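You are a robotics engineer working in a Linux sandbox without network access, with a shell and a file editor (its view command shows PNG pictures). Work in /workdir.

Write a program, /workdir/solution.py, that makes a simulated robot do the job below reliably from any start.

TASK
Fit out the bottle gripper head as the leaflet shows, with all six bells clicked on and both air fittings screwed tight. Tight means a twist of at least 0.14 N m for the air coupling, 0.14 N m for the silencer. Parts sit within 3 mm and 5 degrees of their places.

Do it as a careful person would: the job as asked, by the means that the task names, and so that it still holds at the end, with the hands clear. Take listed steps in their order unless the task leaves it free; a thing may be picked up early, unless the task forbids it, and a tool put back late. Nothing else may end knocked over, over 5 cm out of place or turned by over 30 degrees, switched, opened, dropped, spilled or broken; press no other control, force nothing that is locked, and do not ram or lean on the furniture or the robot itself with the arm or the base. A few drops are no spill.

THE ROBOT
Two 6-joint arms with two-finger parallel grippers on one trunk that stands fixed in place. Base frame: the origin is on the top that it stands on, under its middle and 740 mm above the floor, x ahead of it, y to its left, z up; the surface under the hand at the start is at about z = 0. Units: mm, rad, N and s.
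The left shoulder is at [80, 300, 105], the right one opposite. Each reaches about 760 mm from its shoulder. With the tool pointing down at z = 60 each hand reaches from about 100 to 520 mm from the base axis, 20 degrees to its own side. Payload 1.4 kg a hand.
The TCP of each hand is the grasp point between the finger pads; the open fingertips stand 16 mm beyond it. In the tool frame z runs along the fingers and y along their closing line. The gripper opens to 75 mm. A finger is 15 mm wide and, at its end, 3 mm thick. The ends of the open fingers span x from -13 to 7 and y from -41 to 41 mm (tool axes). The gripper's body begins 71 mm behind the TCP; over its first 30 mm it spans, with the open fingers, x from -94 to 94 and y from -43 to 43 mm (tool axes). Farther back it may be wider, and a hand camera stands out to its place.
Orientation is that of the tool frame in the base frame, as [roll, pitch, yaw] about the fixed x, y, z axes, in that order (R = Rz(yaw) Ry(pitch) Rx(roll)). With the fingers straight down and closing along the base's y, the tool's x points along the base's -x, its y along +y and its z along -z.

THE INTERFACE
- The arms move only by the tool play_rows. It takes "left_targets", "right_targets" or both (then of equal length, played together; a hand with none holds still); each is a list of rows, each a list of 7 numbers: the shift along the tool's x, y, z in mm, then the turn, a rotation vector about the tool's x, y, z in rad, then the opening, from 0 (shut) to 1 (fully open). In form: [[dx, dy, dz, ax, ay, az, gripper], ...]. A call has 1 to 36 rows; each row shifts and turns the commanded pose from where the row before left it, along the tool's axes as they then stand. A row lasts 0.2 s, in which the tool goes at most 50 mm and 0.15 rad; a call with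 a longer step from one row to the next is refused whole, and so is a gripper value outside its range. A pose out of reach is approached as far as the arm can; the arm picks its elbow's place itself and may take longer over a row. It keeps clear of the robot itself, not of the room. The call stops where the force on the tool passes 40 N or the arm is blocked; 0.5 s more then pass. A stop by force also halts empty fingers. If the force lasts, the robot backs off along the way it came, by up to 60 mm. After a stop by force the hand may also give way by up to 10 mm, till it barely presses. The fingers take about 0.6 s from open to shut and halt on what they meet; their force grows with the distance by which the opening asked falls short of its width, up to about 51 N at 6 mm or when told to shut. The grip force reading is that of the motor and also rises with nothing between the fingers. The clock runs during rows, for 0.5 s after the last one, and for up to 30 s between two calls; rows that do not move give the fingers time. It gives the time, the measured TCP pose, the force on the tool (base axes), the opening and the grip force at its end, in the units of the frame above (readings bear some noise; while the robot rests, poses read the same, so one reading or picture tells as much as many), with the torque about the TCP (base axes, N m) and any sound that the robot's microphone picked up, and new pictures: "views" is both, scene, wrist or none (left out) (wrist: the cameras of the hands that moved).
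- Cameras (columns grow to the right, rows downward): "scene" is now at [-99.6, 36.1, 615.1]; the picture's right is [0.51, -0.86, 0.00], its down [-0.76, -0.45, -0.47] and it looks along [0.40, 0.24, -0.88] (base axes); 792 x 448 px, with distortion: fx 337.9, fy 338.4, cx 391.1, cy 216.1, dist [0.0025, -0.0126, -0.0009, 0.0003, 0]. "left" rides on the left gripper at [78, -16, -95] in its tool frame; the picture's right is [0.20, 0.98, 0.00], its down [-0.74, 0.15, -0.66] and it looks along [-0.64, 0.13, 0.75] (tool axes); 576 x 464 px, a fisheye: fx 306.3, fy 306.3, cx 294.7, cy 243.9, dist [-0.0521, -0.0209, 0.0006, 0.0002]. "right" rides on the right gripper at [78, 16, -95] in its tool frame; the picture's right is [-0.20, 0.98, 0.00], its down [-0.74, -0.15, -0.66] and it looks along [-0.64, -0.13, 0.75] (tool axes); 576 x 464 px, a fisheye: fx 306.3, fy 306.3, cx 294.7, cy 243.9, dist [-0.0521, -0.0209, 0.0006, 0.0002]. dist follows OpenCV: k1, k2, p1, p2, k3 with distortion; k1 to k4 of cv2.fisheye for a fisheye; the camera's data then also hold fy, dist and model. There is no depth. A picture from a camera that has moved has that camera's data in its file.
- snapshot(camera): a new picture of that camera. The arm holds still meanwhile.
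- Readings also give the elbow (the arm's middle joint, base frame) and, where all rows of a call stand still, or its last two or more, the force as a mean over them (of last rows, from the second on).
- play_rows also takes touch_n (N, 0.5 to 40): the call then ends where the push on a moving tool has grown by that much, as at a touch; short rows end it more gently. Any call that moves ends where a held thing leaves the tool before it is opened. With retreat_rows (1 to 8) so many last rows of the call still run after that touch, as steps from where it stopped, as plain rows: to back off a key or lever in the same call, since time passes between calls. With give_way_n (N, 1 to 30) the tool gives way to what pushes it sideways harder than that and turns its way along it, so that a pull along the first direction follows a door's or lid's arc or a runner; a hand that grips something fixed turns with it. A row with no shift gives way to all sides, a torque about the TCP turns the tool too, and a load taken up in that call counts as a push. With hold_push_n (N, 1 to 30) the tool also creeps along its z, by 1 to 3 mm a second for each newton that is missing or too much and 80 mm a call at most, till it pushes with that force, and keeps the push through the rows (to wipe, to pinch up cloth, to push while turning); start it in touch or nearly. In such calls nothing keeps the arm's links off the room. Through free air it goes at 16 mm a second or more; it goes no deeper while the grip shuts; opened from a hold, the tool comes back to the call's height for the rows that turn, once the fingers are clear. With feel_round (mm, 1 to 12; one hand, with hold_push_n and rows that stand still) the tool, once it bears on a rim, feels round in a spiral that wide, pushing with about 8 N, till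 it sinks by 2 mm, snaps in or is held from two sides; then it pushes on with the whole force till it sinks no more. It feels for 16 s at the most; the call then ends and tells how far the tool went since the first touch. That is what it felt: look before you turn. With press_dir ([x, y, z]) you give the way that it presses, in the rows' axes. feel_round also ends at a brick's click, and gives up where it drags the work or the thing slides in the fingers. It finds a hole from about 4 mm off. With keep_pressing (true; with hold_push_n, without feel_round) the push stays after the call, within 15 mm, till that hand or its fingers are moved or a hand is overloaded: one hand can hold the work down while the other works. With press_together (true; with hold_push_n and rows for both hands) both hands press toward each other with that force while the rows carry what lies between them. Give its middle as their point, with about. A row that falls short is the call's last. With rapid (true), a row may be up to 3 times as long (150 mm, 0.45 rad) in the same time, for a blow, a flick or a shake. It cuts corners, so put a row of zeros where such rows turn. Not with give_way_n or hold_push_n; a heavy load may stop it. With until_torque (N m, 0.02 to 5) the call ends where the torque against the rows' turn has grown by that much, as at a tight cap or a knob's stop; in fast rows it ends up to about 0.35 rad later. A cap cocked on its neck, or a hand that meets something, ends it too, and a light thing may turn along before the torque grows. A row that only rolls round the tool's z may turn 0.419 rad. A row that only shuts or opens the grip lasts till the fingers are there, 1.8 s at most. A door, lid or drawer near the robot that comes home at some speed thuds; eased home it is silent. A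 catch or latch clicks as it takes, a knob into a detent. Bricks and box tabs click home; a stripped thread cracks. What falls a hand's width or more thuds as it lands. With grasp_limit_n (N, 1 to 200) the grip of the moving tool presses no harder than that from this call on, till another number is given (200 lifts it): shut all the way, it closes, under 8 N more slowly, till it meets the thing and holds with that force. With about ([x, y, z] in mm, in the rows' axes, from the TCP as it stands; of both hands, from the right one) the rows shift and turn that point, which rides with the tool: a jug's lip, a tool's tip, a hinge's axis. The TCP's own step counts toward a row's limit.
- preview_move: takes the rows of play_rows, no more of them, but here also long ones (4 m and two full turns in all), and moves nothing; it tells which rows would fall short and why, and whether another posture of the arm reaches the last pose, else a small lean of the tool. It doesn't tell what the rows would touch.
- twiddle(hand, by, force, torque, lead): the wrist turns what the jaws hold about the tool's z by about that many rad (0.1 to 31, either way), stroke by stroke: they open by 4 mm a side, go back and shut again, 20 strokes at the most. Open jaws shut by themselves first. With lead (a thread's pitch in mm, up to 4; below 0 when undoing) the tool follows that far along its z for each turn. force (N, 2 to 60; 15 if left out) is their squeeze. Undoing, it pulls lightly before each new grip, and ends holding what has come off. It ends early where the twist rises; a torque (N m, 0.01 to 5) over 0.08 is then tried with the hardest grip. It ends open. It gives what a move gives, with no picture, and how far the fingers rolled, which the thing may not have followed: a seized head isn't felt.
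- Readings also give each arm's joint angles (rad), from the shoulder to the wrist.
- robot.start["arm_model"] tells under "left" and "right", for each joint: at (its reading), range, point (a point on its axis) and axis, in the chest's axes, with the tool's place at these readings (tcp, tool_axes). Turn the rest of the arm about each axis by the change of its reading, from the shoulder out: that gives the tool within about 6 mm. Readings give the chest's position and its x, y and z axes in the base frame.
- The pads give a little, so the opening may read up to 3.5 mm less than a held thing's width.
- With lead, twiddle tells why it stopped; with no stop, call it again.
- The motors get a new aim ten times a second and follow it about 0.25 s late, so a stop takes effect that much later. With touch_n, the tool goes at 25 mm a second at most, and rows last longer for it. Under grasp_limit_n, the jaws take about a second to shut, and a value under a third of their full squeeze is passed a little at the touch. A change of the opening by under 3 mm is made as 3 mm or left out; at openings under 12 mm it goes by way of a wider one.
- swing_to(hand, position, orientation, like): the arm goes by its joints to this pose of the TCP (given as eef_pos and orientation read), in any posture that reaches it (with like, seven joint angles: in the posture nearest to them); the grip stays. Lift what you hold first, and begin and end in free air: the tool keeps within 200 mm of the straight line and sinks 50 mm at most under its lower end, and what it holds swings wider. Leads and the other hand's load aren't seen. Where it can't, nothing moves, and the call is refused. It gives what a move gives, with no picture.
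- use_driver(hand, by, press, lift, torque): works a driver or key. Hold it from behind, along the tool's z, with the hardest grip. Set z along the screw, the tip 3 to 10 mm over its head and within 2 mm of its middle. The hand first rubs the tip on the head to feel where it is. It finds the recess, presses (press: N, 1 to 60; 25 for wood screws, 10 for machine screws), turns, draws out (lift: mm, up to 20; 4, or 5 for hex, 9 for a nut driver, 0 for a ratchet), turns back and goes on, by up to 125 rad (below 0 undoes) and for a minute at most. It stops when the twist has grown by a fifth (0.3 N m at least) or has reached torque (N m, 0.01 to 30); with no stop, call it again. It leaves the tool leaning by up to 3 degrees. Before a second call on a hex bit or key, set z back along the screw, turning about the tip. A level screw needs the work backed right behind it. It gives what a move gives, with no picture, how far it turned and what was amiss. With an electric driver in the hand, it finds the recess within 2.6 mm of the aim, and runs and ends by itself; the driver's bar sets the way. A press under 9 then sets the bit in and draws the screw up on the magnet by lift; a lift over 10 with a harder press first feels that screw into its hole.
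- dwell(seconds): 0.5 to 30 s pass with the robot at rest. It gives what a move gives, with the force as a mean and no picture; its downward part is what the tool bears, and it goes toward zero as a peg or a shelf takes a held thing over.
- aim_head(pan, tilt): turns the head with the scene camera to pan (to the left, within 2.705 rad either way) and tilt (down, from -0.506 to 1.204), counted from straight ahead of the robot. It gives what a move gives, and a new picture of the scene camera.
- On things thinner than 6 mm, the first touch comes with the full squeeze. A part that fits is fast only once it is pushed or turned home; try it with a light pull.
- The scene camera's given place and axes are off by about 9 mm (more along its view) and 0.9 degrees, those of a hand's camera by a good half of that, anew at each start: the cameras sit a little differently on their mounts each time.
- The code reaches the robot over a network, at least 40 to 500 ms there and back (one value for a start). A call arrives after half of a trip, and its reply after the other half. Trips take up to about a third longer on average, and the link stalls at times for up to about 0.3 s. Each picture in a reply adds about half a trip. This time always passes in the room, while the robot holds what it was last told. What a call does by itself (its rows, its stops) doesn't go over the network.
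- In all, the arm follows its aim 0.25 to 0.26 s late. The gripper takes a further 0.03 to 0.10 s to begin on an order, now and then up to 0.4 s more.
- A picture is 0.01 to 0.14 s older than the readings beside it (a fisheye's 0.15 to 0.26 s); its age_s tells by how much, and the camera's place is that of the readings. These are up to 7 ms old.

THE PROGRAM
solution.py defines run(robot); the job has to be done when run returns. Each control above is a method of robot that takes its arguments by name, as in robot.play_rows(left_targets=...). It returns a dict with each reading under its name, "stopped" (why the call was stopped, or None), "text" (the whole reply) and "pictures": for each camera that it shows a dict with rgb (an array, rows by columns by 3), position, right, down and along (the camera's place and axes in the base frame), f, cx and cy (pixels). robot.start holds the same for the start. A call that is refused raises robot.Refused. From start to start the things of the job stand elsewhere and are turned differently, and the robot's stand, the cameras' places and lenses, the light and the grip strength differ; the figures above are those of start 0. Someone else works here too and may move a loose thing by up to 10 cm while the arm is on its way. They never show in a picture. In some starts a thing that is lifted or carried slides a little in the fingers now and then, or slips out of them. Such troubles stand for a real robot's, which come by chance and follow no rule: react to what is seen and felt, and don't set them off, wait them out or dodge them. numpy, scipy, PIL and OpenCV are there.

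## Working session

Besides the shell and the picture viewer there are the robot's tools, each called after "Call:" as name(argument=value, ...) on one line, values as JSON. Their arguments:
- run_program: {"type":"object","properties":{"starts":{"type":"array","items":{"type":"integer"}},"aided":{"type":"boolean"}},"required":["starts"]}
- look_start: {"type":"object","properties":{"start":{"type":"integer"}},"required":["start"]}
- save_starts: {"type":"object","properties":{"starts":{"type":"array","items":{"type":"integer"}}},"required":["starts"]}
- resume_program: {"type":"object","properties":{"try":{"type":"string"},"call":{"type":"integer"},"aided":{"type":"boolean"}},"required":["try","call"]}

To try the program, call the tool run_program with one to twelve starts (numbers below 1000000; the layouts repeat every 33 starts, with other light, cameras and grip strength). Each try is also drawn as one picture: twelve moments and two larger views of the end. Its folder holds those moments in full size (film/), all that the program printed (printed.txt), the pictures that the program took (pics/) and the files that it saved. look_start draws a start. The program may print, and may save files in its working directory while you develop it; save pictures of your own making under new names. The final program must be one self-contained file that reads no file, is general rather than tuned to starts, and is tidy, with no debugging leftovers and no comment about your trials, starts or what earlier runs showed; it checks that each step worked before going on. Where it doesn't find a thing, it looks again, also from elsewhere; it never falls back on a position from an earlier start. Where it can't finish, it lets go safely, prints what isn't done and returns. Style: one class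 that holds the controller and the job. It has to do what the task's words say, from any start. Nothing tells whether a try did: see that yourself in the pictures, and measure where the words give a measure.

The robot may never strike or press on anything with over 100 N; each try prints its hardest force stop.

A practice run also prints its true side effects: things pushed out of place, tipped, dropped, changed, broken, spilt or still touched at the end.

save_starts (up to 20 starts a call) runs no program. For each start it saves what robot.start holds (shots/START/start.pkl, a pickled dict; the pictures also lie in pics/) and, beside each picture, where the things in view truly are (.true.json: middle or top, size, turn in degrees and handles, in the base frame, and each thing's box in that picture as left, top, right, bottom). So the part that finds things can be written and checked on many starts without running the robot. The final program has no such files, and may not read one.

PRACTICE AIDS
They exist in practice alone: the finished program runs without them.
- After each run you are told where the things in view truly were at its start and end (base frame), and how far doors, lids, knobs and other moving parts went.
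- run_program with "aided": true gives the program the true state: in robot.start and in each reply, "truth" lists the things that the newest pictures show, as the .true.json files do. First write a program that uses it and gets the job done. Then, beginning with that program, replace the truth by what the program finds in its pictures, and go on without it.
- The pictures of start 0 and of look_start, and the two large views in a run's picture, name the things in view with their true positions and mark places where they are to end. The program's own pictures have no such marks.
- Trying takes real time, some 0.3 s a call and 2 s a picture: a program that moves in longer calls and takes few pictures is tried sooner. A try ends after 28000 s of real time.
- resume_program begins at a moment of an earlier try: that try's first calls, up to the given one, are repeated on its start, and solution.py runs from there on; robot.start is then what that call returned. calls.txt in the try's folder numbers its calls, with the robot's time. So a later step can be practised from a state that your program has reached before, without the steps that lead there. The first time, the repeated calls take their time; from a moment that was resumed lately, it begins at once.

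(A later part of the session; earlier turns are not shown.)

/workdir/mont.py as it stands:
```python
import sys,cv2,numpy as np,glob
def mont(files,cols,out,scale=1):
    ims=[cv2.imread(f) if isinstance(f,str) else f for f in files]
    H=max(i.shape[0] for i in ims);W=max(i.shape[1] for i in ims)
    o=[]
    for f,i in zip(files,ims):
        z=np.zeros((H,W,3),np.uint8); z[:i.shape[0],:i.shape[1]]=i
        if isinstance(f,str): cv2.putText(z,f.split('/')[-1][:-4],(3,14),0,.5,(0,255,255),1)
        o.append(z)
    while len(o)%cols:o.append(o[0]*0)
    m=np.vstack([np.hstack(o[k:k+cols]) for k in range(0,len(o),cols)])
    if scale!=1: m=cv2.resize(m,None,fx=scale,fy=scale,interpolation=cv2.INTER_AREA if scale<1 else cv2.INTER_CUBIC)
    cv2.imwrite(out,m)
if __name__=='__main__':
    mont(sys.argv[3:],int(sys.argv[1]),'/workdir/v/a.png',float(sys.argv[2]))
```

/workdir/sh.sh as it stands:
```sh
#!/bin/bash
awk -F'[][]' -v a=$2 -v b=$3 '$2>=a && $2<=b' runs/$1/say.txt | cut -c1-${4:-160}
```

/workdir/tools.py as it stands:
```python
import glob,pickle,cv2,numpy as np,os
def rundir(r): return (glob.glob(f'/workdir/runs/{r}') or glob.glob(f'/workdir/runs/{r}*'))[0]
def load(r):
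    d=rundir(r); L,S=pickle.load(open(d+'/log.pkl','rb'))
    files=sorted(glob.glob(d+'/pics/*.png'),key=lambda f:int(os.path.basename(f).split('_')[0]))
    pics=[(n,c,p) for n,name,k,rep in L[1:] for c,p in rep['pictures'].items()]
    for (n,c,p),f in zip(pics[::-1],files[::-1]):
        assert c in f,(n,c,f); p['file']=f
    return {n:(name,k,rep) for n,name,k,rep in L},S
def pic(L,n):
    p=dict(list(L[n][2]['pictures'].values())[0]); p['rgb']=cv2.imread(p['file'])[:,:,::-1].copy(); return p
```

Call:
run_program(starts=[3,4,7,9,10,11,13,14,15,16,17,27])

```text
start 3: the program ran to its end; ended at 1090 s after 627 calls; force stops 0; side effects: none; picture: runs/021_start3/film.png
truly, at the start (base frame, mm): centring pin middle [226.0, -556.0, 18.0], turned -33.0 degrees; rubber sleeve middle [112.0, -147.0, 17.0], turned -50.0 degrees; centring pin middle [417.0, -532.0, 18.0], turned -5.0 degrees; rubber sleeve middle [277.0, -460.0, 17.0], turned 0.0 degrees; centring pin middle [386.0, -244.0, 18.0], turned -90.0 degrees; rubber sleeve middle [339.0, -344.0, 17.0], turned -84.0 degrees; centring pin middle [482.0, -155.0, 18.0], turned -24.0 degrees; centring pin middle [548.0, -344.0, 18.0], turned 21.0 degrees; rubber sleeve middle [404.0, -76.0, 17.0], turned 142.0 degrees; centring pin middle [418.0, -318.0, 18.0], turned -161.0 degrees; rubber sleeve middle [509.0, -250.0, 17.0], turned 58.0 degrees; guide bell middle [291.0, 213.0, 25.0], turned 119.0 degrees; guide bell middle [475.0, 428.0, 25.0], turned 40.0 degrees; guide bell middle [226.0, 480.0, 25.0], turned -139.0 degrees; guide bell middle [103.0, 163.0, 25.0], turned -87.0 degrees; guide bell middle [463.0, 157.0, 25.0], turned -163.0 degrees
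truly, at the end (base frame, mm): centring pin middle [346.0, -132.0, 52.0], turned 41.0 degrees; rubber sleeve middle [264.0, -50.0, 56.0], turned -25.0 degrees; centring pin middle [264.0, 33.0, 52.0], turned 85.0 degrees; rubber sleeve middle [347.0, 32.0, 56.0], turned 76.0 degrees; centring pin middle [263.0, -50.0, 52.0], turned 1.0 degrees; rubber sleeve middle [346.0, -133.0, 56.0], turned -59.0 degrees; centring pin middle [347.0, -50.0, 52.0], turned -9.0 degrees; rubber sleeve middle [264.0, -133.0, 56.0], turned 109.0 degrees; centring pin middle [264.0, -132.0, 52.0], turned 66.0 degrees; rubber sleeve middle [264.0, 32.0, 56.0], turned 166.0 degrees; centring pin middle [347.0, 32.0, 52.0], turned -101.0 degrees; rubber sleeve middle [347.0, -51.0, 56.0], turned 82.0 degrees; guide bell middle [264.0, -50.0, 71.0], turned 74.0 degrees; guide bell middle [346.0, -133.0, 71.0], turned -35.0 degrees; guide bell middle [346.0, -50.0, 71.0], turned 131.0 degrees; guide bell middle [264.0, 32.0, 71.0], turned -117.0 degrees
[627] 1 mishaps; The head is fitted out.

start 4: the program ran to its end; ended at 820 s after 426 calls; force stops 0; side effects: neck sleeve is still touched; picture: runs/021_start4/film.png
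truly, at the start (base frame, mm): centring pin middle [309.0, -378.0, 18.0], turned -137.0 degrees; rubber sleeve middle [135.0, -231.0, 17.0], turned 1.0 degrees; centring pin middle [151.0, -109.0, 18.0], turned 92.0 degrees; rubber sleeve middle [513.0, -543.0, 17.0], turned -97.0 degrees; centring pin middle [377.0, -429.0, 18.0], turned 96.0 degrees; rubber sleeve middle [388.0, -542.0, 17.0], turned 15.0 degrees; centring pin middle [480.0, -420.0, 18.0], turned -40.0 degrees; rubber sleeve middle [489.0, -94.0, 17.0], turned 169.0 degrees; centring pin middle [409.0, -53.0, 18.0], turned 142.0 degrees; rubber sleeve middle [269.0, -455.0, 17.0], turned 119.0 degrees; centring pin middle [322.0, -285.0, 18.0], turned -7.0 degrees; rubber sleeve middle [144.0, -450.0, 17.0], turned -83.0 degrees; guide bell middle [320.0, 173.0, 25.0], turned -22.0 degrees; guide bell middle [121.0, -15.0, 25.0], turned 90.0 degrees; guide bell middle [507.0, 394.0, 25.0], turned 48.0 degrees; guide bell middle [116.0, 126.0, 25.0], turned -96.0 degrees
truly, at the end (base frame, mm): centring pin middle [346.0, -133.0, 52.0], turned -92.0 degrees; rubber sleeve middle [346.0, -133.0, 56.0], turned 32.0 degrees; centring pin middle [263.0, -50.0, 52.0], turned 73.0 degrees; rubber sleeve middle [264.0, -133.0, 56.0], turned -25.0 degrees; centring pin middle [346.0, -49.0, 52.0], turned 157.0 degrees; rubber sleeve middle [264.0, 32.0, 56.0], turned 100.0 degrees; centring pin middle [263.0, 33.0, 52.0], turned 34.0 degrees; rubber sleeve middle [264.0, -50.0, 56.0], turned -139.0 degrees; centring pin middle [264.0, -132.0, 52.0], turned 113.0 degrees; rubber sleeve middle [347.0, 33.0, 56.0], turned -155.0 degrees; centring pin middle [346.0, 33.0, 52.0], turned 38.0 degrees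; rubber sleeve middle [346.0, -50.0, 56.0], turned 46.0 degrees; guide bell middle [320.0, 173.0, 25.0], turned -22.0 degrees; guide bell middle [121.0, -15.0, 25.0], turned 90.0 degrees; guide bell middle [507.0, 394.0, 25.0], turned 48.0 degrees; guide bell middle [116.0, 126.0, 25.0], turned -96.0 degrees
[427] 9 mishaps; on.py", line 1915, in f
    if _LOG[-1][3]['time'] > _CAP or _MISHAPS[0] > _MOST: raise KeyError('cap')
                                                          ^^^^^^^^^^^^^^^^^^^^^
KeyError: 'cap'

start 7: the program ran to its end; ended at 828 s after 475 calls; force stops 2, the hardest at 40 N; side effects: neck sleeve is still touched; picture: runs/021_start7/film.png
truly, at the start (base frame, mm): centring pin middle [680.0, -212.0, 18.0], turned 25.0 degrees; rubber sleeve middle [786.0, -412.0, 17.0], turned 66.0 degrees; centring pin middle [366.0, -328.0, 18.0], turned 107.0 degrees; rubber sleeve middle [532.0, -377.0, 17.0], turned -119.0 degrees; centring pin middle [283.0, -402.0, 18.0], turned 178.0 degrees; rubber sleeve middle [486.0, -490.0, 17.0], turned -32.0 degrees; centring pin middle [393.0, -494.0, 18.0], turned 112.0 degrees; rubber sleeve middle [626.0, -410.0, 17.0], turned 38.0 degrees; centring pin middle [452.0, -49.0, 18.0], turned 116.0 degrees; rubber sleeve middle [593.0, -101.0, 17.0], turned 136.0 degrees; centring pin middle [727.0, -151.0, 18.0], turned -163.0 degrees; rubber sleeve middle [585.0, -321.0, 17.0], turned 139.0 degrees; guide bell middle [129.0, -25.0, 25.0], turned -28.0 degrees; guide bell middle [270.0, 26.0, 25.0], turned -122.0 degrees; guide bell middle [47.0, 153.0, 25.0], turned -156.0 degrees; guide bell middle [-82.0, -52.0, 25.0], turned -73.0 degrees
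truly, at the end (base frame, mm): centring pin middle [422.0, -260.0, 52.0], turned 52.0 degrees; rubber sleeve middle [803.0, -406.0, 17.0], turned 70.0 degrees; centring pin middle [422.0, -144.0, 52.0], turned 136.0 degrees; rubber sleeve middle [422.0, -144.0, 56.0], turned -48.0 degrees; centring pin middle [363.0, -85.0, 52.0], turned -108.0 degrees; rubber sleeve middle [480.0, -202.0, 56.0], turned -6.0 degrees; centring pin middle [480.0, -202.0, 52.0], turned 157.0 degrees; rubber sleeve middle [364.0, -203.0, 56.0], turned 68.0 degrees; centring pin middle [305.0, -144.0, 52.0], turned 85.0 degrees; rubber sleeve middle [422.0, -261.0, 56.0], turned 132.0 degrees; centring pin middle [363.0, -202.0, 52.0], turned -162.0 degrees; rubber sleeve middle [363.0, -86.0, 56.0], turned 174.0 degrees; guide bell middle [129.0, -25.0, 25.0], turned -28.0 degrees; guide bell middle [270.0, 26.0, 25.0], turned -122.0 degrees; guide bell middle [47.0, 153.0, 25.0], turned -156.0 degrees; guide bell middle [-82.0, -52.0, 25.0], turned -73.0 degrees
[476] 9 mishaps; on.py", line 1915, in f
    if _LOG[-1][3]['time'] > _CAP or _MISHAPS[0] > _MOST: raise KeyError('cap')
                                                          ^^^^^^^^^^^^^^^^^^^^^
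KeyError: 'cap'

start 9: the program ran to its end; ended at 1180 s after 728 calls; force stops 0; side effects: none; picture: runs/021_start9/film.png
truly, at the start (base frame, mm): centring pin middle [259.0, -623.0, 18.0], turned 145.0 degrees; rubber sleeve middle [149.0, -406.0, 17.0], turned -110.0 degrees; centring pin middle [417.0, -437.0, 18.0], turned 112.0 degrees; rubber sleeve middle [486.0, -388.0, 17.0], turned 129.0 degrees; centring pin middle [397.0, -646.0, 18.0], turned -8.0 degrees; rubber sleeve middle [308.0, -548.0, 17.0], turned 176.0 degrees; centring pin middle [447.0, -243.0, 18.0], turned 175.0 degrees; rubber sleeve middle [608.0, -606.0, 17.0], turned 164.0 degrees; centring pin middle [254.0, -481.0, 18.0], turned -86.0 degrees; rubber sleeve middle [114.0, -190.0, 17.0], turned -169.0 degrees; centring pin middle [520.0, -529.0, 18.0], turned -92.0 degrees; rubber sleeve middle [72.0, -582.0, 17.0], turned 26.0 degrees; guide bell middle [116.0, -112.0, 25.0], turned 5.0 degrees; guide bell middle [157.0, 257.0, 25.0], turned -178.0 degrees; guide bell middle [110.0, 13.0, 25.0], turned 163.0 degrees; guide bell middle [534.0, 157.0, 25.0], turned -106.0 degrees
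truly, at the end (base frame, mm): rubber sleeve middle [264.0, -200.0, 56.0], turned -102.0 degrees; rubber sleeve middle [346.0, -118.0, 56.0], turned 167.0 degrees; centring pin middle [264.0, -282.0, 52.0], turned 30.0 degrees; rubber sleeve middle [347.0, -200.0, 56.0], turned -125.0 degrees; centring pin middle [264.0, -118.0, 52.0], turned -156.0 degrees; rubber sleeve middle [264.0, -282.0, 56.0], turned 179.0 degrees; rubber sleeve middle [264.0, -118.0, 56.0], turned -152.0 degrees; centring pin middle [264.0, -200.0, 52.0], turned -49.0 degrees; rubber sleeve middle [347.0, -283.0, 56.0], turned 110.0 degrees; guide bell middle [346.0, -200.0, 71.0], turned -26.0 degrees; guide bell middle [264.0, -282.0, 71.0], turned 91.0 degrees; guide bell middle [346.0, -117.0, 71.0], turned 118.0 degrees; guide bell middle [264.0, -200.0, 71.0], turned -167.0 degrees; guide bell middle [264.0, -118.0, 71.0], turned 73.0 degrees; guide bell middle [346.0, -283.0, 71.0], turned 88.0 degrees; air coupling middle [305.0, -54.0, 62.0], turned 178.0 degrees
[728] 2 mishaps; The head is fitted out.

start 10: the program ran to its end; ended at 1237 s after 668 calls; force stops 0; side effects: none; picture: runs/021_start10/film.png
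truly, at the start (base frame, mm): centring pin middle [160.0, -115.0, 18.0], turned -145.0 degrees; rubber sleeve middle [336.0, -274.0, 17.0], turned 39.0 degrees; centring pin middle [280.0, -439.0, 18.0], turned 91.0 degrees; rubber sleeve middle [410.0, -430.0, 17.0], turned 154.0 degrees; centring pin middle [238.0, -310.0, 18.0], turned -9.0 degrees; rubber sleeve middle [435.0, -293.0, 17.0], turned -90.0 degrees; centring pin middle [378.0, -510.0, 18.0], turned 125.0 degrees; rubber sleeve middle [582.0, -307.0, 17.0], turned 171.0 degrees; centring pin middle [477.0, -202.0, 18.0], turned -171.0 degrees; rubber sleeve middle [124.0, -219.0, 17.0], turned -137.0 degrees; centring pin middle [415.0, 19.0, 18.0], turned 100.0 degrees; rubber sleeve middle [654.0, -355.0, 17.0], turned -115.0 degrees; guide bell middle [206.0, 187.0, 25.0], turned -66.0 degrees; guide bell middle [425.0, 359.0, 25.0], turned 66.0 degrees; guide bell middle [241.0, 307.0, 25.0], turned 12.0 degrees; guide bell middle [348.0, 170.0, 25.0], turned -1.0 degrees
truly, at the end (base frame, mm): centring pin middle [264.0, -133.0, 52.0], turned -129.0 degrees; rubber sleeve middle [347.0, -50.0, 56.0], turned 56.0 degrees; centring pin middle [264.0, 33.0, 52.0], turned -179.0 degrees; rubber sleeve middle [264.0, 32.0, 56.0], turned -114.0 degrees; centring pin middle [264.0, -50.0, 52.0], turned 82.0 degrees; rubber sleeve middle [347.0, 33.0, 56.0], turned -44.0 degrees; rubber sleeve middle [264.0, -50.0, 56.0], turned -131.0 degrees; rubber sleeve middle [346.0, -133.0, 56.0], turned 113.0 degrees; rubber sleeve middle [264.0, -133.0, 56.0], turned -74.0 degrees; guide bell middle [346.0, 33.0, 71.0], turned -95.0 degrees; guide bell middle [346.0, -50.0, 71.0], turned 5.0 degrees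; guide bell middle [264.0, 33.0, 71.0], turned -63.0 degrees; guide bell middle [264.0, -50.0, 71.0], turned -1.0 degrees; guide bell middle [346.0, -133.0, 71.0], turned 41.0 degrees; guide bell middle [264.0, -133.0, 71.0], turned 78.0 degrees; air coupling middle [305.0, 96.0, 62.0], turned -9.0 degrees
[668] 0 mishaps; The head is fitted out.

start 11: the program ran to its end; ended at 772 s after 392 calls; force stops 0; side effects: none; picture: runs/021_start11/film.png
truly, at the start (base frame, mm): centring pin middle [330.0, -209.0, 18.0], turned -176.0 degrees; rubber sleeve middle [486.0, -423.0, 17.0], turned 61.0 degrees; centring pin middle [408.0, -57.0, 18.0], turned 86.0 degrees; rubber sleeve middle [235.0, -204.0, 17.0], turned 54.0 degrees; centring pin middle [393.0, -213.0, 18.0], turned 172.0 degrees; rubber sleeve middle [103.0, -436.0, 17.0], turned -12.0 degrees; centring pin middle [459.0, -164.0, 18.0], turned -31.0 degrees; rubber sleeve middle [252.0, -303.0, 17.0], turned 63.0 degrees; centring pin middle [562.0, -251.0, 18.0], turned 82.0 degrees; rubber sleeve middle [324.0, -383.0, 17.0], turned -95.0 degrees; centring pin middle [390.0, 11.0, 18.0], turned 51.0 degrees; rubber sleeve middle [454.0, -274.0, 17.0], turned -104.0 degrees; guide bell middle [512.0, 288.0, 25.0], turned 151.0 degrees; guide bell middle [635.0, 321.0, 25.0], turned -175.0 degrees; guide bell middle [170.0, 205.0, 25.0], turned -89.0 degrees; guide bell middle [473.0, 24.0, 25.0], turned -3.0 degrees
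truly, at the end (base frame, mm): centring pin middle [264.0, 83.0, 52.0], turned -131.0 degrees; rubber sleeve middle [347.0, 83.0, 56.0], turned 121.0 degrees; centring pin middle [263.0, 0.0, 52.0], turned 131.0 degrees; rubber sleeve middle [347.0, -82.0, 56.0], turned 87.0 degrees; centring pin middle [346.0, 83.0, 52.0], turned -143.0 degrees; rubber sleeve middle [264.0, -83.0, 56.0], turned 41.0 degrees; centring pin middle [346.0, 0.0, 52.0], turned -1.0 degrees; rubber sleeve middle [264.0, 0.0, 56.0], turned 78.0 degrees; centring pin middle [346.0, -82.0, 52.0], turned 67.0 degrees; rubber sleeve middle [347.0, 0.0, 56.0], turned -33.0 degrees; centring pin middle [264.0, -83.0, 52.0], turned 96.0 degrees; rubber sleeve middle [264.0, 82.0, 56.0], turned -44.0 degrees; guide bell middle [512.0, 288.0, 25.0], turned 151.0 degrees; guide bell middle [635.0, 321.0, 25.0], turned -175.0 degrees; guide bell middle [170.0, 205.0, 25.0], turned -89.0 degrees; guide bell middle [473.0, 24.0, 25.0], turned -3.0 degrees
[392] 7 mishaps; Not done: sleeve, bell, coupling, silencer

start 13: the program ran to its end; ended at 1039 s after 640 calls; force stops 0; side effects: none; picture: runs/021_start13/film.png
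truly, at the start (base frame, mm): centring pin middle [94.0, -677.0, 18.0], turned -134.0 degrees; rubber sleeve middle [298.0, -693.0, 17.0], turned 53.0 degrees; rubber sleeve middle [387.0, -484.0, 17.0], turned 77.0 degrees; centring pin middle [237.0, -500.0, 18.0], turned 111.0 degrees; rubber sleeve middle [147.0, -541.0, 17.0], turned 137.0 degrees; centring pin middle [329.0, -582.0, 18.0], turned 1.0 degrees; rubber sleeve middle [466.0, -448.0, 17.0], turned 1.0 degrees; centring pin middle [430.0, -289.0, 18.0], turned 97.0 degrees; rubber sleeve middle [441.0, -569.0, 17.0], turned 73.0 degrees; centring pin middle [506.0, -651.0, 18.0], turned -151.0 degrees; rubber sleeve middle [190.0, -253.0, 17.0], turned -32.0 degrees; guide bell middle [295.0, 165.0, 25.0], turned 146.0 degrees; guide bell middle [474.0, -149.0, 25.0], turned -111.0 degrees; guide bell middle [412.0, 89.0, 25.0], turned -61.0 degrees; guide bell middle [341.0, -22.0, 25.0], turned -148.0 degrees; guide bell middle [581.0, 101.0, 25.0], turned -91.0 degrees
truly, at the end (base frame, mm): rubber sleeve middle [264.0, -168.0, 56.0], turned 155.0 degrees; rubber sleeve middle [346.0, -168.0, 56.0], turned 131.0 degrees; rubber sleeve middle [346.0, -332.0, 56.0], turned -157.0 degrees; rubber sleeve middle [347.0, -249.0, 56.0], turned 26.0 degrees; rubber sleeve middle [264.0, -250.0, 56.0], turned 127.0 degrees; rubber sleeve middle [264.0, -333.0, 56.0], turned -40.0 degrees; guide bell middle [264.0, -332.0, 71.0], turned 56.0 degrees; guide bell middle [346.0, -250.0, 71.0], turned -111.0 degrees; guide bell middle [264.0, -168.0, 71.0], turned -91.0 degrees; guide bell middle [346.0, -167.0, 71.0], turned -163.0 degrees; guide bell middle [264.0, -250.0, 71.0], turned 164.0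 degrees; guide bell middle [346.0, -333.0, 71.0], turned 8.0 degrees; air coupling middle [305.0, -104.0, 62.0], turned -76.0 degrees; silencer middle [305.0, -396.0, 63.0], turned 135.0 degrees
[640] 0 mishaps; The head is fitted out.

start 14: the program ran to its end; ended at 1263 s after 666 calls; force stops 0; side effects: none; picture: runs/021_start14/film.png
truly, at the start (base frame, mm): centring pin middle [458.0, -272.0, 18.0], turned -174.0 degrees; rubber sleeve middle [272.0, -44.0, 17.0], turned 156.0 degrees; centring pin middle [143.0, 69.0, 18.0], turned 33.0 degrees; rubber sleeve middle [181.0, 193.0, 17.0], turned -19.0 degrees; centring pin middle [318.0, -346.0, 18.0], turned -8.0 degrees; rubber sleeve middle [386.0, -237.0, 17.0], turned -28.0 degrees; centring pin middle [105.0, -148.0, 18.0], turned 12.0 degrees; rubber sleeve middle [315.0, -191.0, 17.0], turned 94.0 degrees; centring pin middle [394.0, -122.0, 18.0], turned -106.0 degrees; rubber sleeve middle [492.0, 26.0, 17.0], turned 120.0 degrees; centring pin middle [373.0, -45.0, 18.0], turned -33.0 degrees; rubber sleeve middle [525.0, -323.0, 17.0], turned -49.0 degrees; guide bell middle [461.0, 265.0, 25.0], turned -79.0 degrees; guide bell middle [357.0, 359.0, 25.0], turned 138.0 degrees; guide bell middle [49.0, 466.0, 25.0], turned 75.0 degrees; guide bell middle [411.0, 158.0, 25.0], turned -3.0 degrees
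truly, at the end (base frame, mm): centring pin middle [263.0, 150.0, 52.0], turned -111.0 degrees; rubber sleeve middle [347.0, 150.0, 56.0], turned -136.0 degrees; rubber sleeve middle [346.0, 67.0, 56.0], turned -41.0 degrees; centring pin middle [264.0, 232.0, 52.0], turned 127.0 degrees; rubber sleeve middle [264.0, 150.0, 56.0], turned 36.0 degrees; rubber sleeve middle [264.0, 232.0, 56.0], turned 144.0 degrees; centring pin middle [264.0, 67.0, 52.0], turned -76.0 degrees; rubber sleeve middle [346.0, 233.0, 56.0], turned 122.0 degrees; rubber sleeve middle [264.0, 67.0, 56.0], turned 5.0 degrees; guide bell middle [346.0, 67.0, 71.0], turned -124.0 degrees; guide bell middle [264.0, 150.0, 71.0], turned 33.0 degrees; guide bell middle [346.0, 233.0, 71.0], turned -75.0 degrees; guide bell middle [264.0, 67.0, 71.0], turned -33.0 degrees; guide bell middle [346.0, 150.0, 71.0], turned -23.0 degrees; guide bell middle [264.0, 232.0, 71.0], turned 98.0 degrees; air coupling middle [305.0, 296.0, 62.0], turned 45.0 degrees
[666] 1 mishaps; The head is fitted out.

start 15: the program ran to its end; ended at 1479 s after 907 calls; force stops 0; side effects: none; picture: runs/021_start15/film.png
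truly, at the start (base frame, mm): centring pin middle [167.0, 8.0, 18.0], turned -175.0 degrees; rubber sleeve middle [265.0, -81.0, 17.0], turned 65.0 degrees; centring pin middle [152.0, -70.0, 18.0], turned -14.0 degrees; rubber sleeve middle [280.0, -207.0, 17.0], turned -14.0 degrees; centring pin middle [355.0, -257.0, 18.0], turned -119.0 degrees; rubber sleeve middle [385.0, -357.0, 17.0], turned 78.0 degrees; centring pin middle [436.0, -160.0, 18.0], turned 73.0 degrees; rubber sleeve middle [458.0, 116.0, 17.0], turned 169.0 degrees; centring pin middle [366.0, -129.0, 18.0], turned 16.0 degrees; rubber sleeve middle [455.0, 52.0, 17.0], turned -67.0 degrees; centring pin middle [468.0, -250.0, 18.0], turned 146.0 degrees; rubber sleeve middle [512.0, -145.0, 17.0], turned -133.0 degrees; guide bell middle [555.0, 550.0, 25.0], turned 90.0 degrees; guide bell middle [178.0, 136.0, 25.0], turned -153.0 degrees; guide bell middle [133.0, 580.0, 25.0], turned -79.0 degrees; guide bell middle [336.0, 452.0, 25.0], turned -142.0 degrees
truly, at the end (base frame, mm): rubber sleeve middle [346.0, 67.0, 56.0], turned 101.0 degrees; rubber sleeve middle [346.0, 233.0, 56.0], turned 33.0 degrees; rubber sleeve middle [264.0, 232.0, 56.0], turned -145.0 degrees; centring pin middle [264.0, 150.0, 52.0], turned 120.0 degrees; rubber sleeve middle [346.0, 150.0, 56.0], turned 157.0 degrees; centring pin middle [264.0, 67.0, 52.0], turned 47.0 degrees; rubber sleeve middle [264.0, 68.0, 56.0], turned -153.0 degrees; rubber sleeve middle [263.0, 150.0, 56.0], turned -71.0 degrees; guide bell middle [264.0, 150.0, 71.0], turned 30.0 degrees; guide bell middle [264.0, 67.0, 71.0], turned 177.0 degrees; guide bell middle [346.0, 67.0, 71.0], turned 176.0 degrees; guide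 bell middle [346.0, 150.0, 71.0], turned -173.0 degrees; guide bell middle [346.0, 232.0, 71.0], turned 54.0 degrees; guide bell middle [264.0, 232.0, 71.0], turned -56.0 degrees; air coupling middle [305.0, 296.0, 62.0], turned -168.0 degrees; silencer middle [305.0, 4.0, 63.0], turned 65.0 degrees
[907] 8 mishaps; The head is fitted out.

start 16: the program ran to its end; ended at 1359 s after 751 calls; force stops 0; side effects: none; picture: runs/021_start16/film.png
truly, at the start (base frame, mm): centring pin middle [396.0, -385.0, 18.0], turned 11.0 degrees; rubber sleeve middle [432.0, 30.0, 17.0], turned -61.0 degrees; centring pin middle [255.0, -176.0, 18.0], turned -36.0 degrees; rubber sleeve middle [376.0, -186.0, 17.0], turned 151.0 degrees; centring pin middle [87.0, -47.0, 18.0], turned -56.0 degrees; rubber sleeve middle [230.0, -409.0, 17.0], turned 70.0 degrees; centring pin middle [175.0, -103.0, 18.0], turned -103.0 degrees; rubber sleeve middle [443.0, 126.0, 17.0], turned 14.0 degrees; centring pin middle [352.0, -319.0, 18.0], turned 65.0 degrees; rubber sleeve middle [491.0, -38.0, 17.0], turned 116.0 degrees; centring pin middle [461.0, -274.0, 18.0], turned -109.0 degrees; rubber sleeve middle [181.0, -211.0, 17.0], turned 59.0 degrees; guide bell middle [192.0, 45.0, 25.0], turned -96.0 degrees; guide bell middle [454.0, 396.0, 25.0], turned -80.0 degrees; guide bell middle [423.0, 545.0, 25.0], turned 84.0 degrees; guide bell middle [112.0, 45.0, 25.0], turned -97.0 degrees
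truly, at the end (base frame, mm): centring pin middle [264.0, 133.0, 52.0], turned 87.0 degrees; rubber sleeve middle [264.0, 133.0, 56.0], turned -51.0 degrees; rubber sleeve middle [347.0, 50.0, 56.0], turned 180.0 degrees; rubber sleeve middle [264.0, 50.0, 56.0], turned 174.0 degrees; centring pin middle [264.0, 50.0, 52.0], turned -103.0 degrees; rubber sleeve middle [263.0, -33.0, 56.0], turned -9.0 degrees; rubber sleeve middle [346.0, 132.0, 56.0], turned 122.0 degrees; centring pin middle [264.0, -33.0, 52.0], turned -94.0 degrees; rubber sleeve middle [347.0, -32.0, 56.0], turned 99.0 degrees; guide bell middle [264.0, 133.0, 71.0], turned -50.0 degrees; guide bell middle [346.0, -33.0, 71.0], turned -144.0 degrees; guide bell middle [346.0, 50.0, 71.0], turned 8.0 degrees; guide bell middle [264.0, 50.0, 71.0], turned -112.0 degrees; guide bell middle [264.0, -33.0, 71.0], turned -79.0 degrees; guide bell middle [346.0, 132.0, 71.0], turned -147.0 degrees; air coupling middle [305.0, 196.0, 62.0], turned -84.0 degrees
[751] 6 mishaps; The head is fitted out.

start 17: the program ran to its end; ended at 490 s after 306 calls; force stops 0; side effects: neck pin is still touched; picture: runs/021_start17/film.png
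truly, at the start (base frame, mm): centring pin middle [374.0, -94.0, 18.0], turned 123.0 degrees; rubber sleeve middle [165.0, 98.0, 17.0], turned 22.0 degrees; centring pin middle [468.0, 153.0, 18.0], turned 174.0 degrees; rubber sleeve middle [610.0, -205.0, 17.0], turned -129.0 degrees; centring pin middle [37.0, -87.0, 18.0], turned 96.0 degrees; rubber sleeve middle [301.0, -140.0, 17.0], turned -36.0 degrees; centring pin middle [291.0, -64.0, 18.0], turned -105.0 degrees; rubber sleeve middle [94.0, 22.0, 17.0], turned -15.0 degrees; centring pin middle [530.0, -142.0, 18.0], turned -50.0 degrees; rubber sleeve middle [433.0, -14.0, 17.0], turned 58.0 degrees; centring pin middle [170.0, -88.0, 18.0], turned -178.0 degrees; rubber sleeve middle [305.0, -224.0, 17.0], turned 28.0 degrees; guide bell middle [342.0, 570.0, 25.0], turned -139.0 degrees; guide bell middle [444.0, 572.0, 25.0], turned 173.0 degrees; guide bell middle [259.0, 370.0, 25.0], turned -157.0 degrees; guide bell middle [454.0, 354.0, 25.0], turned 6.0 degrees
truly, at the end (base frame, mm): centring pin middle [265.0, 149.0, 89.0], turned 154.0 degrees; rubber sleeve middle [165.0, 98.0, 17.0], turned 22.0 degrees; centring pin middle [264.0, 68.0, 52.0], turned 143.0 degrees; rubber sleeve middle [610.0, -205.0, 17.0], turned -129.0 degrees; centring pin middle [347.0, 232.0, 52.0], turned -159.0 degrees; rubber sleeve middle [301.0, -140.0, 17.0], turned -36.0 degrees; centring pin middle [347.0, 150.0, 52.0], turned -75.0 degrees; rubber sleeve middle [94.0, 22.0, 17.0], turned -15.0 degrees; centring pin middle [530.0, -142.0, 18.0], turned -50.0 degrees; rubber sleeve middle [433.0, -14.0, 17.0], turned 58.0 degrees; centring pin middle [346.0, 67.0, 52.0], turned -146.0 degrees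; guide bell middle [342.0, 570.0, 25.0], turned -139.0 degrees; guide bell middle [444.0, 572.0, 25.0], turned 173.0 degrees; guide bell middle [259.0, 370.0, 25.0], turned -157.0 degrees; guide bell middle [454.0, 354.0, 25.0], turned 6.0 degrees; guide bell middle [322.0, 462.0, 25.0], turned 96.0 degrees
[307] 9 mishaps; on.py", line 1915, in f
    if _LOG[-1][3]['time'] > _CAP or _MISHAPS[0] > _MOST: raise KeyError('cap')
                                                          ^^^^^^^^^^^^^^^^^^^^^
KeyError: 'cap'

start 27: the program ran to its end; ended at 755 s after 425 calls; force stops 0; side effects: neck sleeve is still touched; picture: runs/021_start27/film.png
truly, at the start (base frame, mm): centring pin middle [219.0, -262.0, 18.0], turned -26.0 degrees; rubber sleeve middle [317.0, -501.0, 17.0], turned 42.0 degrees; centring pin middle [589.0, -583.0, 18.0], turned 51.0 degrees; rubber sleeve middle [233.0, -656.0, 17.0], turned 50.0 degrees; centring pin middle [473.0, -178.0, 18.0], turned -102.0 degrees; rubber sleeve middle [164.0, -487.0, 17.0], turned 121.0 degrees; centring pin middle [575.0, -511.0, 18.0], turned -51.0 degrees; rubber sleeve middle [231.0, -400.0, 17.0], turned 121.0 degrees; rubber sleeve middle [462.0, -400.0, 17.0], turned -55.0 degrees; centring pin middle [367.0, -386.0, 18.0], turned 158.0 degrees; rubber sleeve middle [479.0, -492.0, 17.0], turned 39.0 degrees; guide bell middle [593.0, 193.0, 25.0], turned 52.0 degrees; guide bell middle [415.0, 132.0, 25.0], turned -156.0 degrees; guide bell middle [417.0, -17.0, 25.0], turned 7.0 degrees; guide bell middle [90.0, 73.0, 25.0], turned -40.0 degrees; guide bell middle [219.0, 334.0, 25.0], turned -161.0 degrees
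truly, at the end (base frame, mm): centring pin middle [264.0, -283.0, 52.0], turned -26.0 degrees; rubber sleeve middle [346.0, -200.0, 56.0], turned 97.0 degrees; centring pin middle [264.0, -200.0, 52.0], turned 96.0 degrees; rubber sleeve middle [346.0, -282.0, 56.0], turned 104.0 degrees; centring pin middle [346.0, -117.0, 52.0], turned -90.0 degrees; rubber sleeve middle [263.0, -200.0, 56.0], turned -144.0 degrees; centring pin middle [264.0, -117.0, 52.0], turned 6.0 degrees; rubber sleeve middle [264.0, -117.0, 56.0], turned -153.0 degrees; centring pin middle [346.0, -199.0, 52.0], turned 88.0 degrees; rubber sleeve middle [346.0, -117.0, 56.0], turned -13.0 degrees; centring pin middle [347.0, -282.0, 52.0], turned -112.0 degrees; rubber sleeve middle [264.0, -283.0, 61.0], turned 79.0 degrees; guide bell middle [593.0, 193.0, 25.0], turned 52.0 degrees; guide bell middle [415.0, 132.0, 25.0], turned -156.0 degrees; guide bell middle [417.0, -17.0, 25.0], turned 7.0 degrees; guide bell middle [90.0, 73.0, 25.0], turned -40.0 degrees
[426] 9 mishaps; on.py", line 1915, in f
    if _LOG[-1][3]['time'] > _CAP or _MISHAPS[0] > _MOST: raise KeyError('cap')
                                                          ^^^^^^^^^^^^^^^^^^^^^
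KeyError: 'cap'
```

```bash
cd /workdir; for d in runs/021_*; do echo "== $d"; grep -E '!!|heard|no plan' $d/say.txt | grep -v "fitted out\|Traceback" | cut -c1-90 | sed 's/!! Trying again://' | tr '\n' ';' | cut -c1-700; echo; done
```

```text
== runs/021_start10

== runs/021_start11
[253]  a sleeve does not sit fast in its place;[291]  the robot is in its own way;[332]  the fingers missed a sleeve;[344]  the fingers missed a sleeve;[356]  the fingers missed a sleeve;[373]  the fingers missed a sleeve;[385]  the fingers missed a sleeve;[392] !! Not done: sleeve, bell, coupling, silencer;

== runs/021_start13

== runs/021_start14
[256]  a sleeve does not sit fast in its place;

== runs/021_start15
[107]  a pin lies amiss in the fingers;[129]  a pin lies amiss in the fingers;[151]  a pin lies amiss in the fingers;[173]  a pin lies amiss in the fingers;[195]  a pin lies amiss in the fingers;[217]  a pin lies amiss in the fingers;[391]  a sleeve does not sit fast in its place;[490]  the fingers missed a sleeve;

== runs/021_start16
[68] heard: thud;[68]  a swing was stopped: stopped in row 9 (right hand): the held thing l;[158]  the fingers missed a pin;[176]  a move was stopped: stopped in row 4 (right hand): the held thing l;[422]  a move was stopped: stopped in row 4 (left hand): the held thing le;[438] heard: thud;[438]  a swing was stopped: stopped in row 6 (left hand): the held thing l;[641] heard: thud;[641]  a swing was stopped: stopped in row 14 (left hand): the held thing ;

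== runs/021_start17
[128]  a pin lies amiss in the fingers;[150]  a pin lies amiss in the fingers;[172]  a pin lies amiss in the fingers;[194]  a pin lies amiss in the fingers;[217]  a pin lies amiss in the fingers;[239]  a pin lies amiss in the fingers;[261]  a pin lies amiss in the fingers;[284]  a pin lies amiss in the fingers;[306]  a pin lies amiss in the fingers;

== runs/021_start27
[325]  a sleeve does not sit fast in its place;[341]  the fingers missed a sleeve;[353]  the fingers missed a sleeve;[365]  the fingers missed a sleeve;[377]  the fingers missed a sleeve;[389]  the fingers missed a sleeve;[401]  the fingers missed a sleeve;[413]  the fingers missed a sleeve;[425]  the fingers missed a sleeve;

== runs/021_start3
[276]  the robot is in its own way;

== runs/021_start4
[293]  a sleeve does not sit fast in its place;[328] sleeve no plan, missing 1;[342]  the fingers missed a sleeve;[354]  the fingers missed a sleeve;[366]  the fingers missed a sleeve;[378]  the fingers missed a sleeve;[390]  the fingers missed a sleeve;[402]  the fingers missed a sleeve;[414]  the fingers missed a sleeve;[426]  the fingers missed a sleeve;

== runs/021_start7
[312]  a sleeve does not sit fast in its place;[370]  the fingers missed a sleeve;[395]  the fingers missed a sleeve;[411]  the fingers missed a sleeve;[423]  the fingers missed a sleeve;[433]  a move was stopped: stopped in row 4 (right hand): the force on the;[446]  the fingers missed a sleeve;[459]  the fingers missed a sleeve;[475]  the fingers missed a sleeve;

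== runs/021_start9
[116] heard: thud;[116]  a move was stopped: stopped in row 5 (right hand): the held thing l;[536]  a move was stopped: stopped in row 5 (right hand): the held thing l;
```

```bash
cd /workdir && ./sh.sh 021_start11 232 300 140; echo; ./sh.sh 021_start27 305 345 140; echo; ./sh.sh 021_start4 275 345 140; echo;  ./sh.sh 021_start14 240 285 140
```

```text
[233]   pick (0.83, array([ 2.25,  1.69, -1.24]))
[236]   grip 4.4 25.3 [ 0.31 -0.59  0.57]
[241]   plate [-0.27  0.36  0.34]
[241]   held [0.92, 1.0] [-0.14  0.29 -1.31 -1.04 -0.16  0.64]
[243]    over off [-0.7  0.3 -0.5] [-0.1  0.  -0.1] F [1.6, 0.8, 0.5] Mz 0.01 w 4.4 25.2  
[244]    lower off [-0.2 -0.  10.5] [-0.1 -0.  -0.2] F [-1.9, -1.4, -0.6] Mz -0.03 w 4.4 25.0  
[245]    lower off [-0.5  0.1  3.1] [-0.  -0.1  0. ] F [0.9, 0.8, 1.3] Mz 0.01 w 4.4 24.7  
[250]   sits (0.66, array([-0.04,  0.8 ,  3.78, -3.54, -1.26, -0.  ]))
[253]   sits (0.74, array([ 0.06,  0.87,  3.72, -3.47, -1.27, -0.  ]))
[253] !! Trying again: a sleeve does not sit fast in its place
[257] search [447. -26.  20.] 2.0 {'pin': -1, 'sleeve': 1}
[258] search [412. -61.  20.] 2.0 {'pin': -1, 'sleeve': 1}
[260] search [302. -42.  70.] 2.0 {'pin': -1, 'sleeve': 1}
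[262] search [412.  44.  20.] 2.0 {'pin': -1, 'sleeve': 1}
[264]   tumbled sleeve 0.49019607843137253 (np.float64(0.6617647058823529), array([351.88,  14.96,  41.55]), np.float64(30.763617743917553))
[264] search [302.  40.  70.] 2.0 {'pin': -1, 'sleeve': 1}
[266]   tumbled sleeve 0.3076923076923077 (np.float64(0.8382352941176471), array([352.24,   1.43,  43.54]), np.float64(20.3045693265437))
[266] sleeve right cost -8.7 [ 246. -304.    1.] 0 -> [-41.26   0.     0.  ] lean 9 t 486.9
[269]   pick (0.91, array([ 2.11, -0.47, -1.4 ]))
[272]   grip 3.8 58.9 [ 0.75 -0.86 -0.7 ]
[277]   plate [-0.9   0.3   0.37]
[277]   held [0.85, 0.99] [ 0.34  0.6  -0.96 -2.05 -0.23  0.52]
[279]    over off [-0.5  0.3  1.9] [-0.1 -0.  -0.2] F [0.3, -0.4, 0.0] Mz 0.01 w 4.2 19.6  
[280]    lower off [ 0.8 -0.3 10.3] [-0.2  0.1  0. ] F [-0.4, -1.3, 0.1] Mz -0.04 w 4.2 20.1  
[281]    lower off [0.5 0.2 1.8] [-0.2  0.   0.1] F [0.9, -0.3, 0.3] Mz -0.01 w 4.2 19.4  
[286]   sits (0.8, array([-0.3 ,  0.55, -0.14, -0.05,  0.17, -0.  ]))
[286] sleeve right cost -7.0 [ 100. -438.   -0.] 0 -> [-41.26 -82.52   0.  ] lean 9 t 516.9
[290]   pick (0.93, array([0.71, 2.12, 0.12]))
[291] !! Trying again: the robot is in its own way
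[297] sleeve right cost -3.0 [ 101. -436.    0.] 0 -> [-41.26 -82.52   0.  ] lean 9 t 535.7
[300]   pick (0.84, array([-0.89, -0.79, -0.18]))

[309]   plate [-0.07  0.52  0.22]
[309]   held [0.87, 0.91] [-1.74  0.56 -1.22 -0.62  0.1   0.35]
[311]    over off [-0.5  0.8  0.6] [ 0.3 -0.  -0.1] F [2.0, 0.3, 0.5] Mz 0.0 w 4.1 21.5  
[312]    lower off [-1.6  1.  18.5] [-0.1 -0.2 -0. ] F [-0.8, -0.8, -0.3] Mz 0.0 w 4.3 23.1  T
[313]    lower off [-1.8 -0.1 17.3] [-0.1 -0.2 -0.1] F [-2.4, -1.1, -0.8] Mz 0.01 w 4.3 23.4  T
[314]    lower off [-1.2 -1.4 16.3] [-0.4 -0.1 -0.2] F [1.3, -0.2, 0.3] Mz 0.01 w 4.3 23.7  T
[315]    lower off [ 0.6 -1.3 14.6] [-0.4 -0.3  0.1] F [-1.4, -0.2, 0.6] Mz 0.01 w 4.3 23.5  T
[316]    lower off [ 0.8 -1.4 14.6] [-0.4 -0.2  0.1] F [-0.8, 0.9, -0.2] Mz -0.02 w 4.3 23.1  T
[317] stopped: stopped in row 4 (right hand): it sank and bears again, or is held from two sides; the commanded pose is now the measured one
[317] went since the first touch: [0.4, -0.3, -9.9]
[317]    felt off [ 0.9 -1.9  4.2] [-0.8 -0.3  0.1] F [-0.5, 0.5, 2.3] Mz -0.01 w 4.3 23.9  T
[322]   sits (0.74, array([ 0.69, -1.12,  5.37,  2.02,  1.33,  0.  ]))
[325]   sits (0.79, array([ 0.68, -0.45,  3.93,  2.67,  2.18,  0.  ]))
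[325] !! Trying again: a sleeve does not sit fast in its place
[329] search [ 208. -219.   20.] 2.0 {'sleeve': 1}
[330] search [ 418. -220.   20.] 2.0 {'sleeve': 1}
[332] search [ 172. -289.   20.] 2.0 {'sleeve': 1}
[334]   tumbled sleeve None (np.float64(0.7272727272727273), array([ 271.37, -276.61,   41.97]), np.float64(7.915575483413938))
[334] sleeve right cost 3.1 [ 271. -277.   42.] 7 -> [ 346. -506.   41.] lean 1 t 580.1
[338]   pick (0.85, array([-4.98, -0.23,  1.05]))
[341]   grip 37.0 52.9 [-0.11  0.95  0.03]
[341] !! Trying again: the fingers missed a sleeve

[276]   grip 4.6 15.9 [-1.97  0.61 -0.28]
[281]   plate [-0.08 -0.23  0.26]
[281]   held [0.81, 0.91] [-2.65  0.25 -3.39 -1.38 -1.04  1.07]
[283]    over off [0.3 1.1 1. ] [ 0.1 -0.1  0.1] F [0.9, 0.5, 0.8] Mz 0.02 w 4.6 16.8  
[284]    lower off [-0.2 -0.7 10. ] [ 0.2 -0.2  0. ] F [-0.4, 0.1, 1.0] Mz -0.01 w 4.6 16.0  
[285]    lower off [-0.2 -0.1  2.1] [-0.3  0.3 -0.2] F [-1.1, -0.5, -0.7] Mz 0.02 w 4.6 16.3  
[290]   sits (0.66, array([-0.07,  0.87,  3.23, -3.18, -1.3 , -0.  ]))
[293]   sits (0.66, array([-0.23,  1.16,  2.97, -3.35, -0.9 ,  0.  ]))
[293] !! Trying again: a sleeve does not sit fast in its place
[297] search [ 271. -288.   20.] 2.0 {'sleeve': 1}
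[298] search [ 376. -253.   20.] 2.0 {'sleeve': 1}
[300] search [ 166. -253.   20.] 2.0 {'sleeve': 1}
[302]   tumbled sleeve None (np.float64(0.71875), array([ 241.43, -147.29,   55.4 ]), np.float64(62.84579132190467))
[302] search [300. -94.  70.] 2.0 {'sleeve': 1}
[305]   tumbled sleeve None (np.float64(0.6666666666666666), array([ 265.86, -130.01,   40.49]), np.float64(15.96197896721892))
[305] search [128. 481.  20.] 1.0 {'sleeve': 1}
[306] search [ 301. -177.   70.] 2.0 {'sleeve': 1}
[308]   tumbled sleeve None (np.float64(0.5230769230769231), array([ 282.8 , -114.91,   42.13]), np.float64(49.43256673693688))
[308] search [128. 481.  20.] 1.0 {'sleeve': 1}
[311] search [655.  98.  20.] 1.0 {'sleeve': 1}
[312] search [655.  98.  20.] 1.0 {'sleeve': 1}
[314] search [ 94. 411.  20.] 1.0 {'sleeve': 1}
[316] search [ 516. -182.   20.] 1.0 {'sleeve': 1}
[320] search [ 691. -392.   20.] 1.0 {'sleeve': 1}
[322] search [ 24. 411.  20.] 1.0 {'sleeve': 1}
[325] search [ 410. -113.   20.] 0.5 {'sleeve': 1}
[328] sleeve no plan, missing 1
[328] pin []
[328] sleeve []
[328] bell [(501, 391, -2, 0, 937), (397, 424, -2, 0, 411), (313, 168, 0, 0, 347), (226, 470, 1, 0, 287), (110, 122, 1, 0, 395), (116, -19, 
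[328] coupling [(523, 151, 12, 90, 307)]
[328] silencer [(419, 146, 14, 90, 239)]
[331]   sits (0.8, array([-0.15,  0.9 ,  2.94, -3.06, -1.23,  0.01]))
[332] search [444. 342.  20.] 1.0 {'sleeve': 1}
[333] search [ 301. -177.   70.] 2.0 {'sleeve': 1}
[334] search [ 301. -177.   70.] 2.0 {'sleeve': 1}
[336]   tumbled sleeve None (np.float64(0.7846153846153846), array([ 265.67, -122.73,   44.38]), np.float64(27.250003342398927))
[336] sleeve right cost 55.3 [ 266. -123.   44.] 27 -> [ 417. -314.   25.] lean 9 t 655.1
[339]   pick (0.57, array([ -4.94, -10.61,  -1.94]))
[342]   grip 44.7 50.2 [-0.63 -1.77  0.7 ]
[342] !! Trying again: the fingers missed a sleeve

[240]   plate [ 0.99 -0.37  0.19]
[240]   held [0.59, 0.88] [ 0.33  0.   -0.45 -2.23 -0.84  2.26]
[242]   plate [-0.73  0.24 -0.18]
[242]   held [0.88, 0.87] [-0.24  0.03  0.28  0.01 -0.08  0.07]
[244]    over off [-0.7 -0.1  0.3] [-0.2 -0.1 -0. ] F [0.1, 2.7, 0.4] Mz 0.03 w 4.5 19.4  
[245]    lower off [-0.5  0.  18.5] [ 0.  -0.2 -0. ] F [-0.1, -1.7, -0.4] Mz 0.02 w 4.5 19.2  T
[246]    lower off [ 0.1 -0.2 18.1] [-0.  -0.3 -0. ] F [-1.0, -2.0, -1.6] Mz 0.01 w 4.5 18.9  T
[247] stopped: stopped in row 4 (right hand): it sank and bears again, or is held from two sides; the commanded pose is now the measured one
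[247] nt since the first touch: [2.5, -4.7, -10.1]
[247]    felt off [ 1.9 -4.6  7.6] [ 0.5 -0.7  0.1] F [-0.5, -1.7, 2.6] Mz 0.01 w 4.9 21.2  T
[252]   sits (0.29, array([ 2.02, -0.69,  9.41,  0.54,  2.13, -0.  ]))
[256]   sits (0.61, array([ 0.99, -1.45, 10.78,  1.97,  1.52,  0.  ]))
[256] !! Trying again: a sleeve does not sit fast in its place
[260] search [210. 180.  20.] 2.0 {'sleeve': 1}
[261] search [420. 181.  20.] 2.0 {'sleeve': 1}
[261] search [310. 212.  70.] 2.0 {'sleeve': 1}
[263]   tumbled sleeve 0.6041666666666666 (np.float64(0.9634146341463414), array([267.84, 171.67,  49.97]), np.float64(11.865784246334458))
[264] sleeve right cost -10.1 [ 537. -304.   -2.] 0 -> [-41.26 -82.52   0.  ] lean 20 t 531.7
[267]   pick (0.88, array([-5.61,  0.57,  1.64]))
[270]   grip 3.8 54.6 [-1.32  0.17 -1.11]
[275]   plate [ 0.43 -0.76  1.01]
[275]   held [0.9, 0.92] [-1.19  0.64 -0.43 -0.67 -0.18  0.41]
[277]    over off [0.4 0.2 2.5] [ 0.1 -0.1 -0.2] F [1.0, 0.2, -0.2] Mz 0.02 w 4.2 13.4  
[278]    lower off [-0.1 -0.1  9.1] [ 0.1  0.1 -0.1] F [-1.1, -0.2, 0.5] Mz -0.02 w 4.3 13.8  
[279]    lower off [ 0.4 -0.5  3.6] [ 0.2  0.  -0.2] F [-0.8, 0.1, 1.4] Mz -0.04 w 4.3 13.9  
[284]   sits (0.85, array([ 0.55,  0.25, -0.49, -0.16,  0.39, -0.  ]))
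```

```bash
cd /workdir && cat > mm.py <<'E'
"""mm.py cols half run:call[r] ... crops round the red/any part near the tool"""
import sys,os
from tools import *
from mont import mont
cols=int(sys.argv[1]); box=eval(sys.argv[2]); ims=[]
for a in sys.argv[3:]:
    r,n=a.split(':'); raw=n.endswith('r'); n=int(n.rstrip('r')); L,_=load(r); f=f'{rundir(r)}/fit{n:04d}.jpg'
    im=cv2.imread(f) if os.path.exists(f) and not raw else cv2.resize(pic(L,n)['rgb'][:,:,::-1],None,fx=2,fy=2,interpolation=cv2.INTER_CUBIC)
    im=im[box[0]:box[1],box[2]:box[3]].copy(); cv2.putText(im,a[4:],(3,16),0,.5,(0,255,255),2); ims.append(im)
mont(ims,cols,'/workdir/v/a.png')
E
rm -f v/a.png; python3 mm.py 4 "(140,480,420,780)" 021_start11:241 021_start11:250r 021_start11:253r 021_start11:286r 021_start4:281 021_start4:290r 021_start4:293r 021_start4:331r 021_start14:242 021_start14:252r 021_start27:309 021_start27:322r
```

```text
(no output)
```

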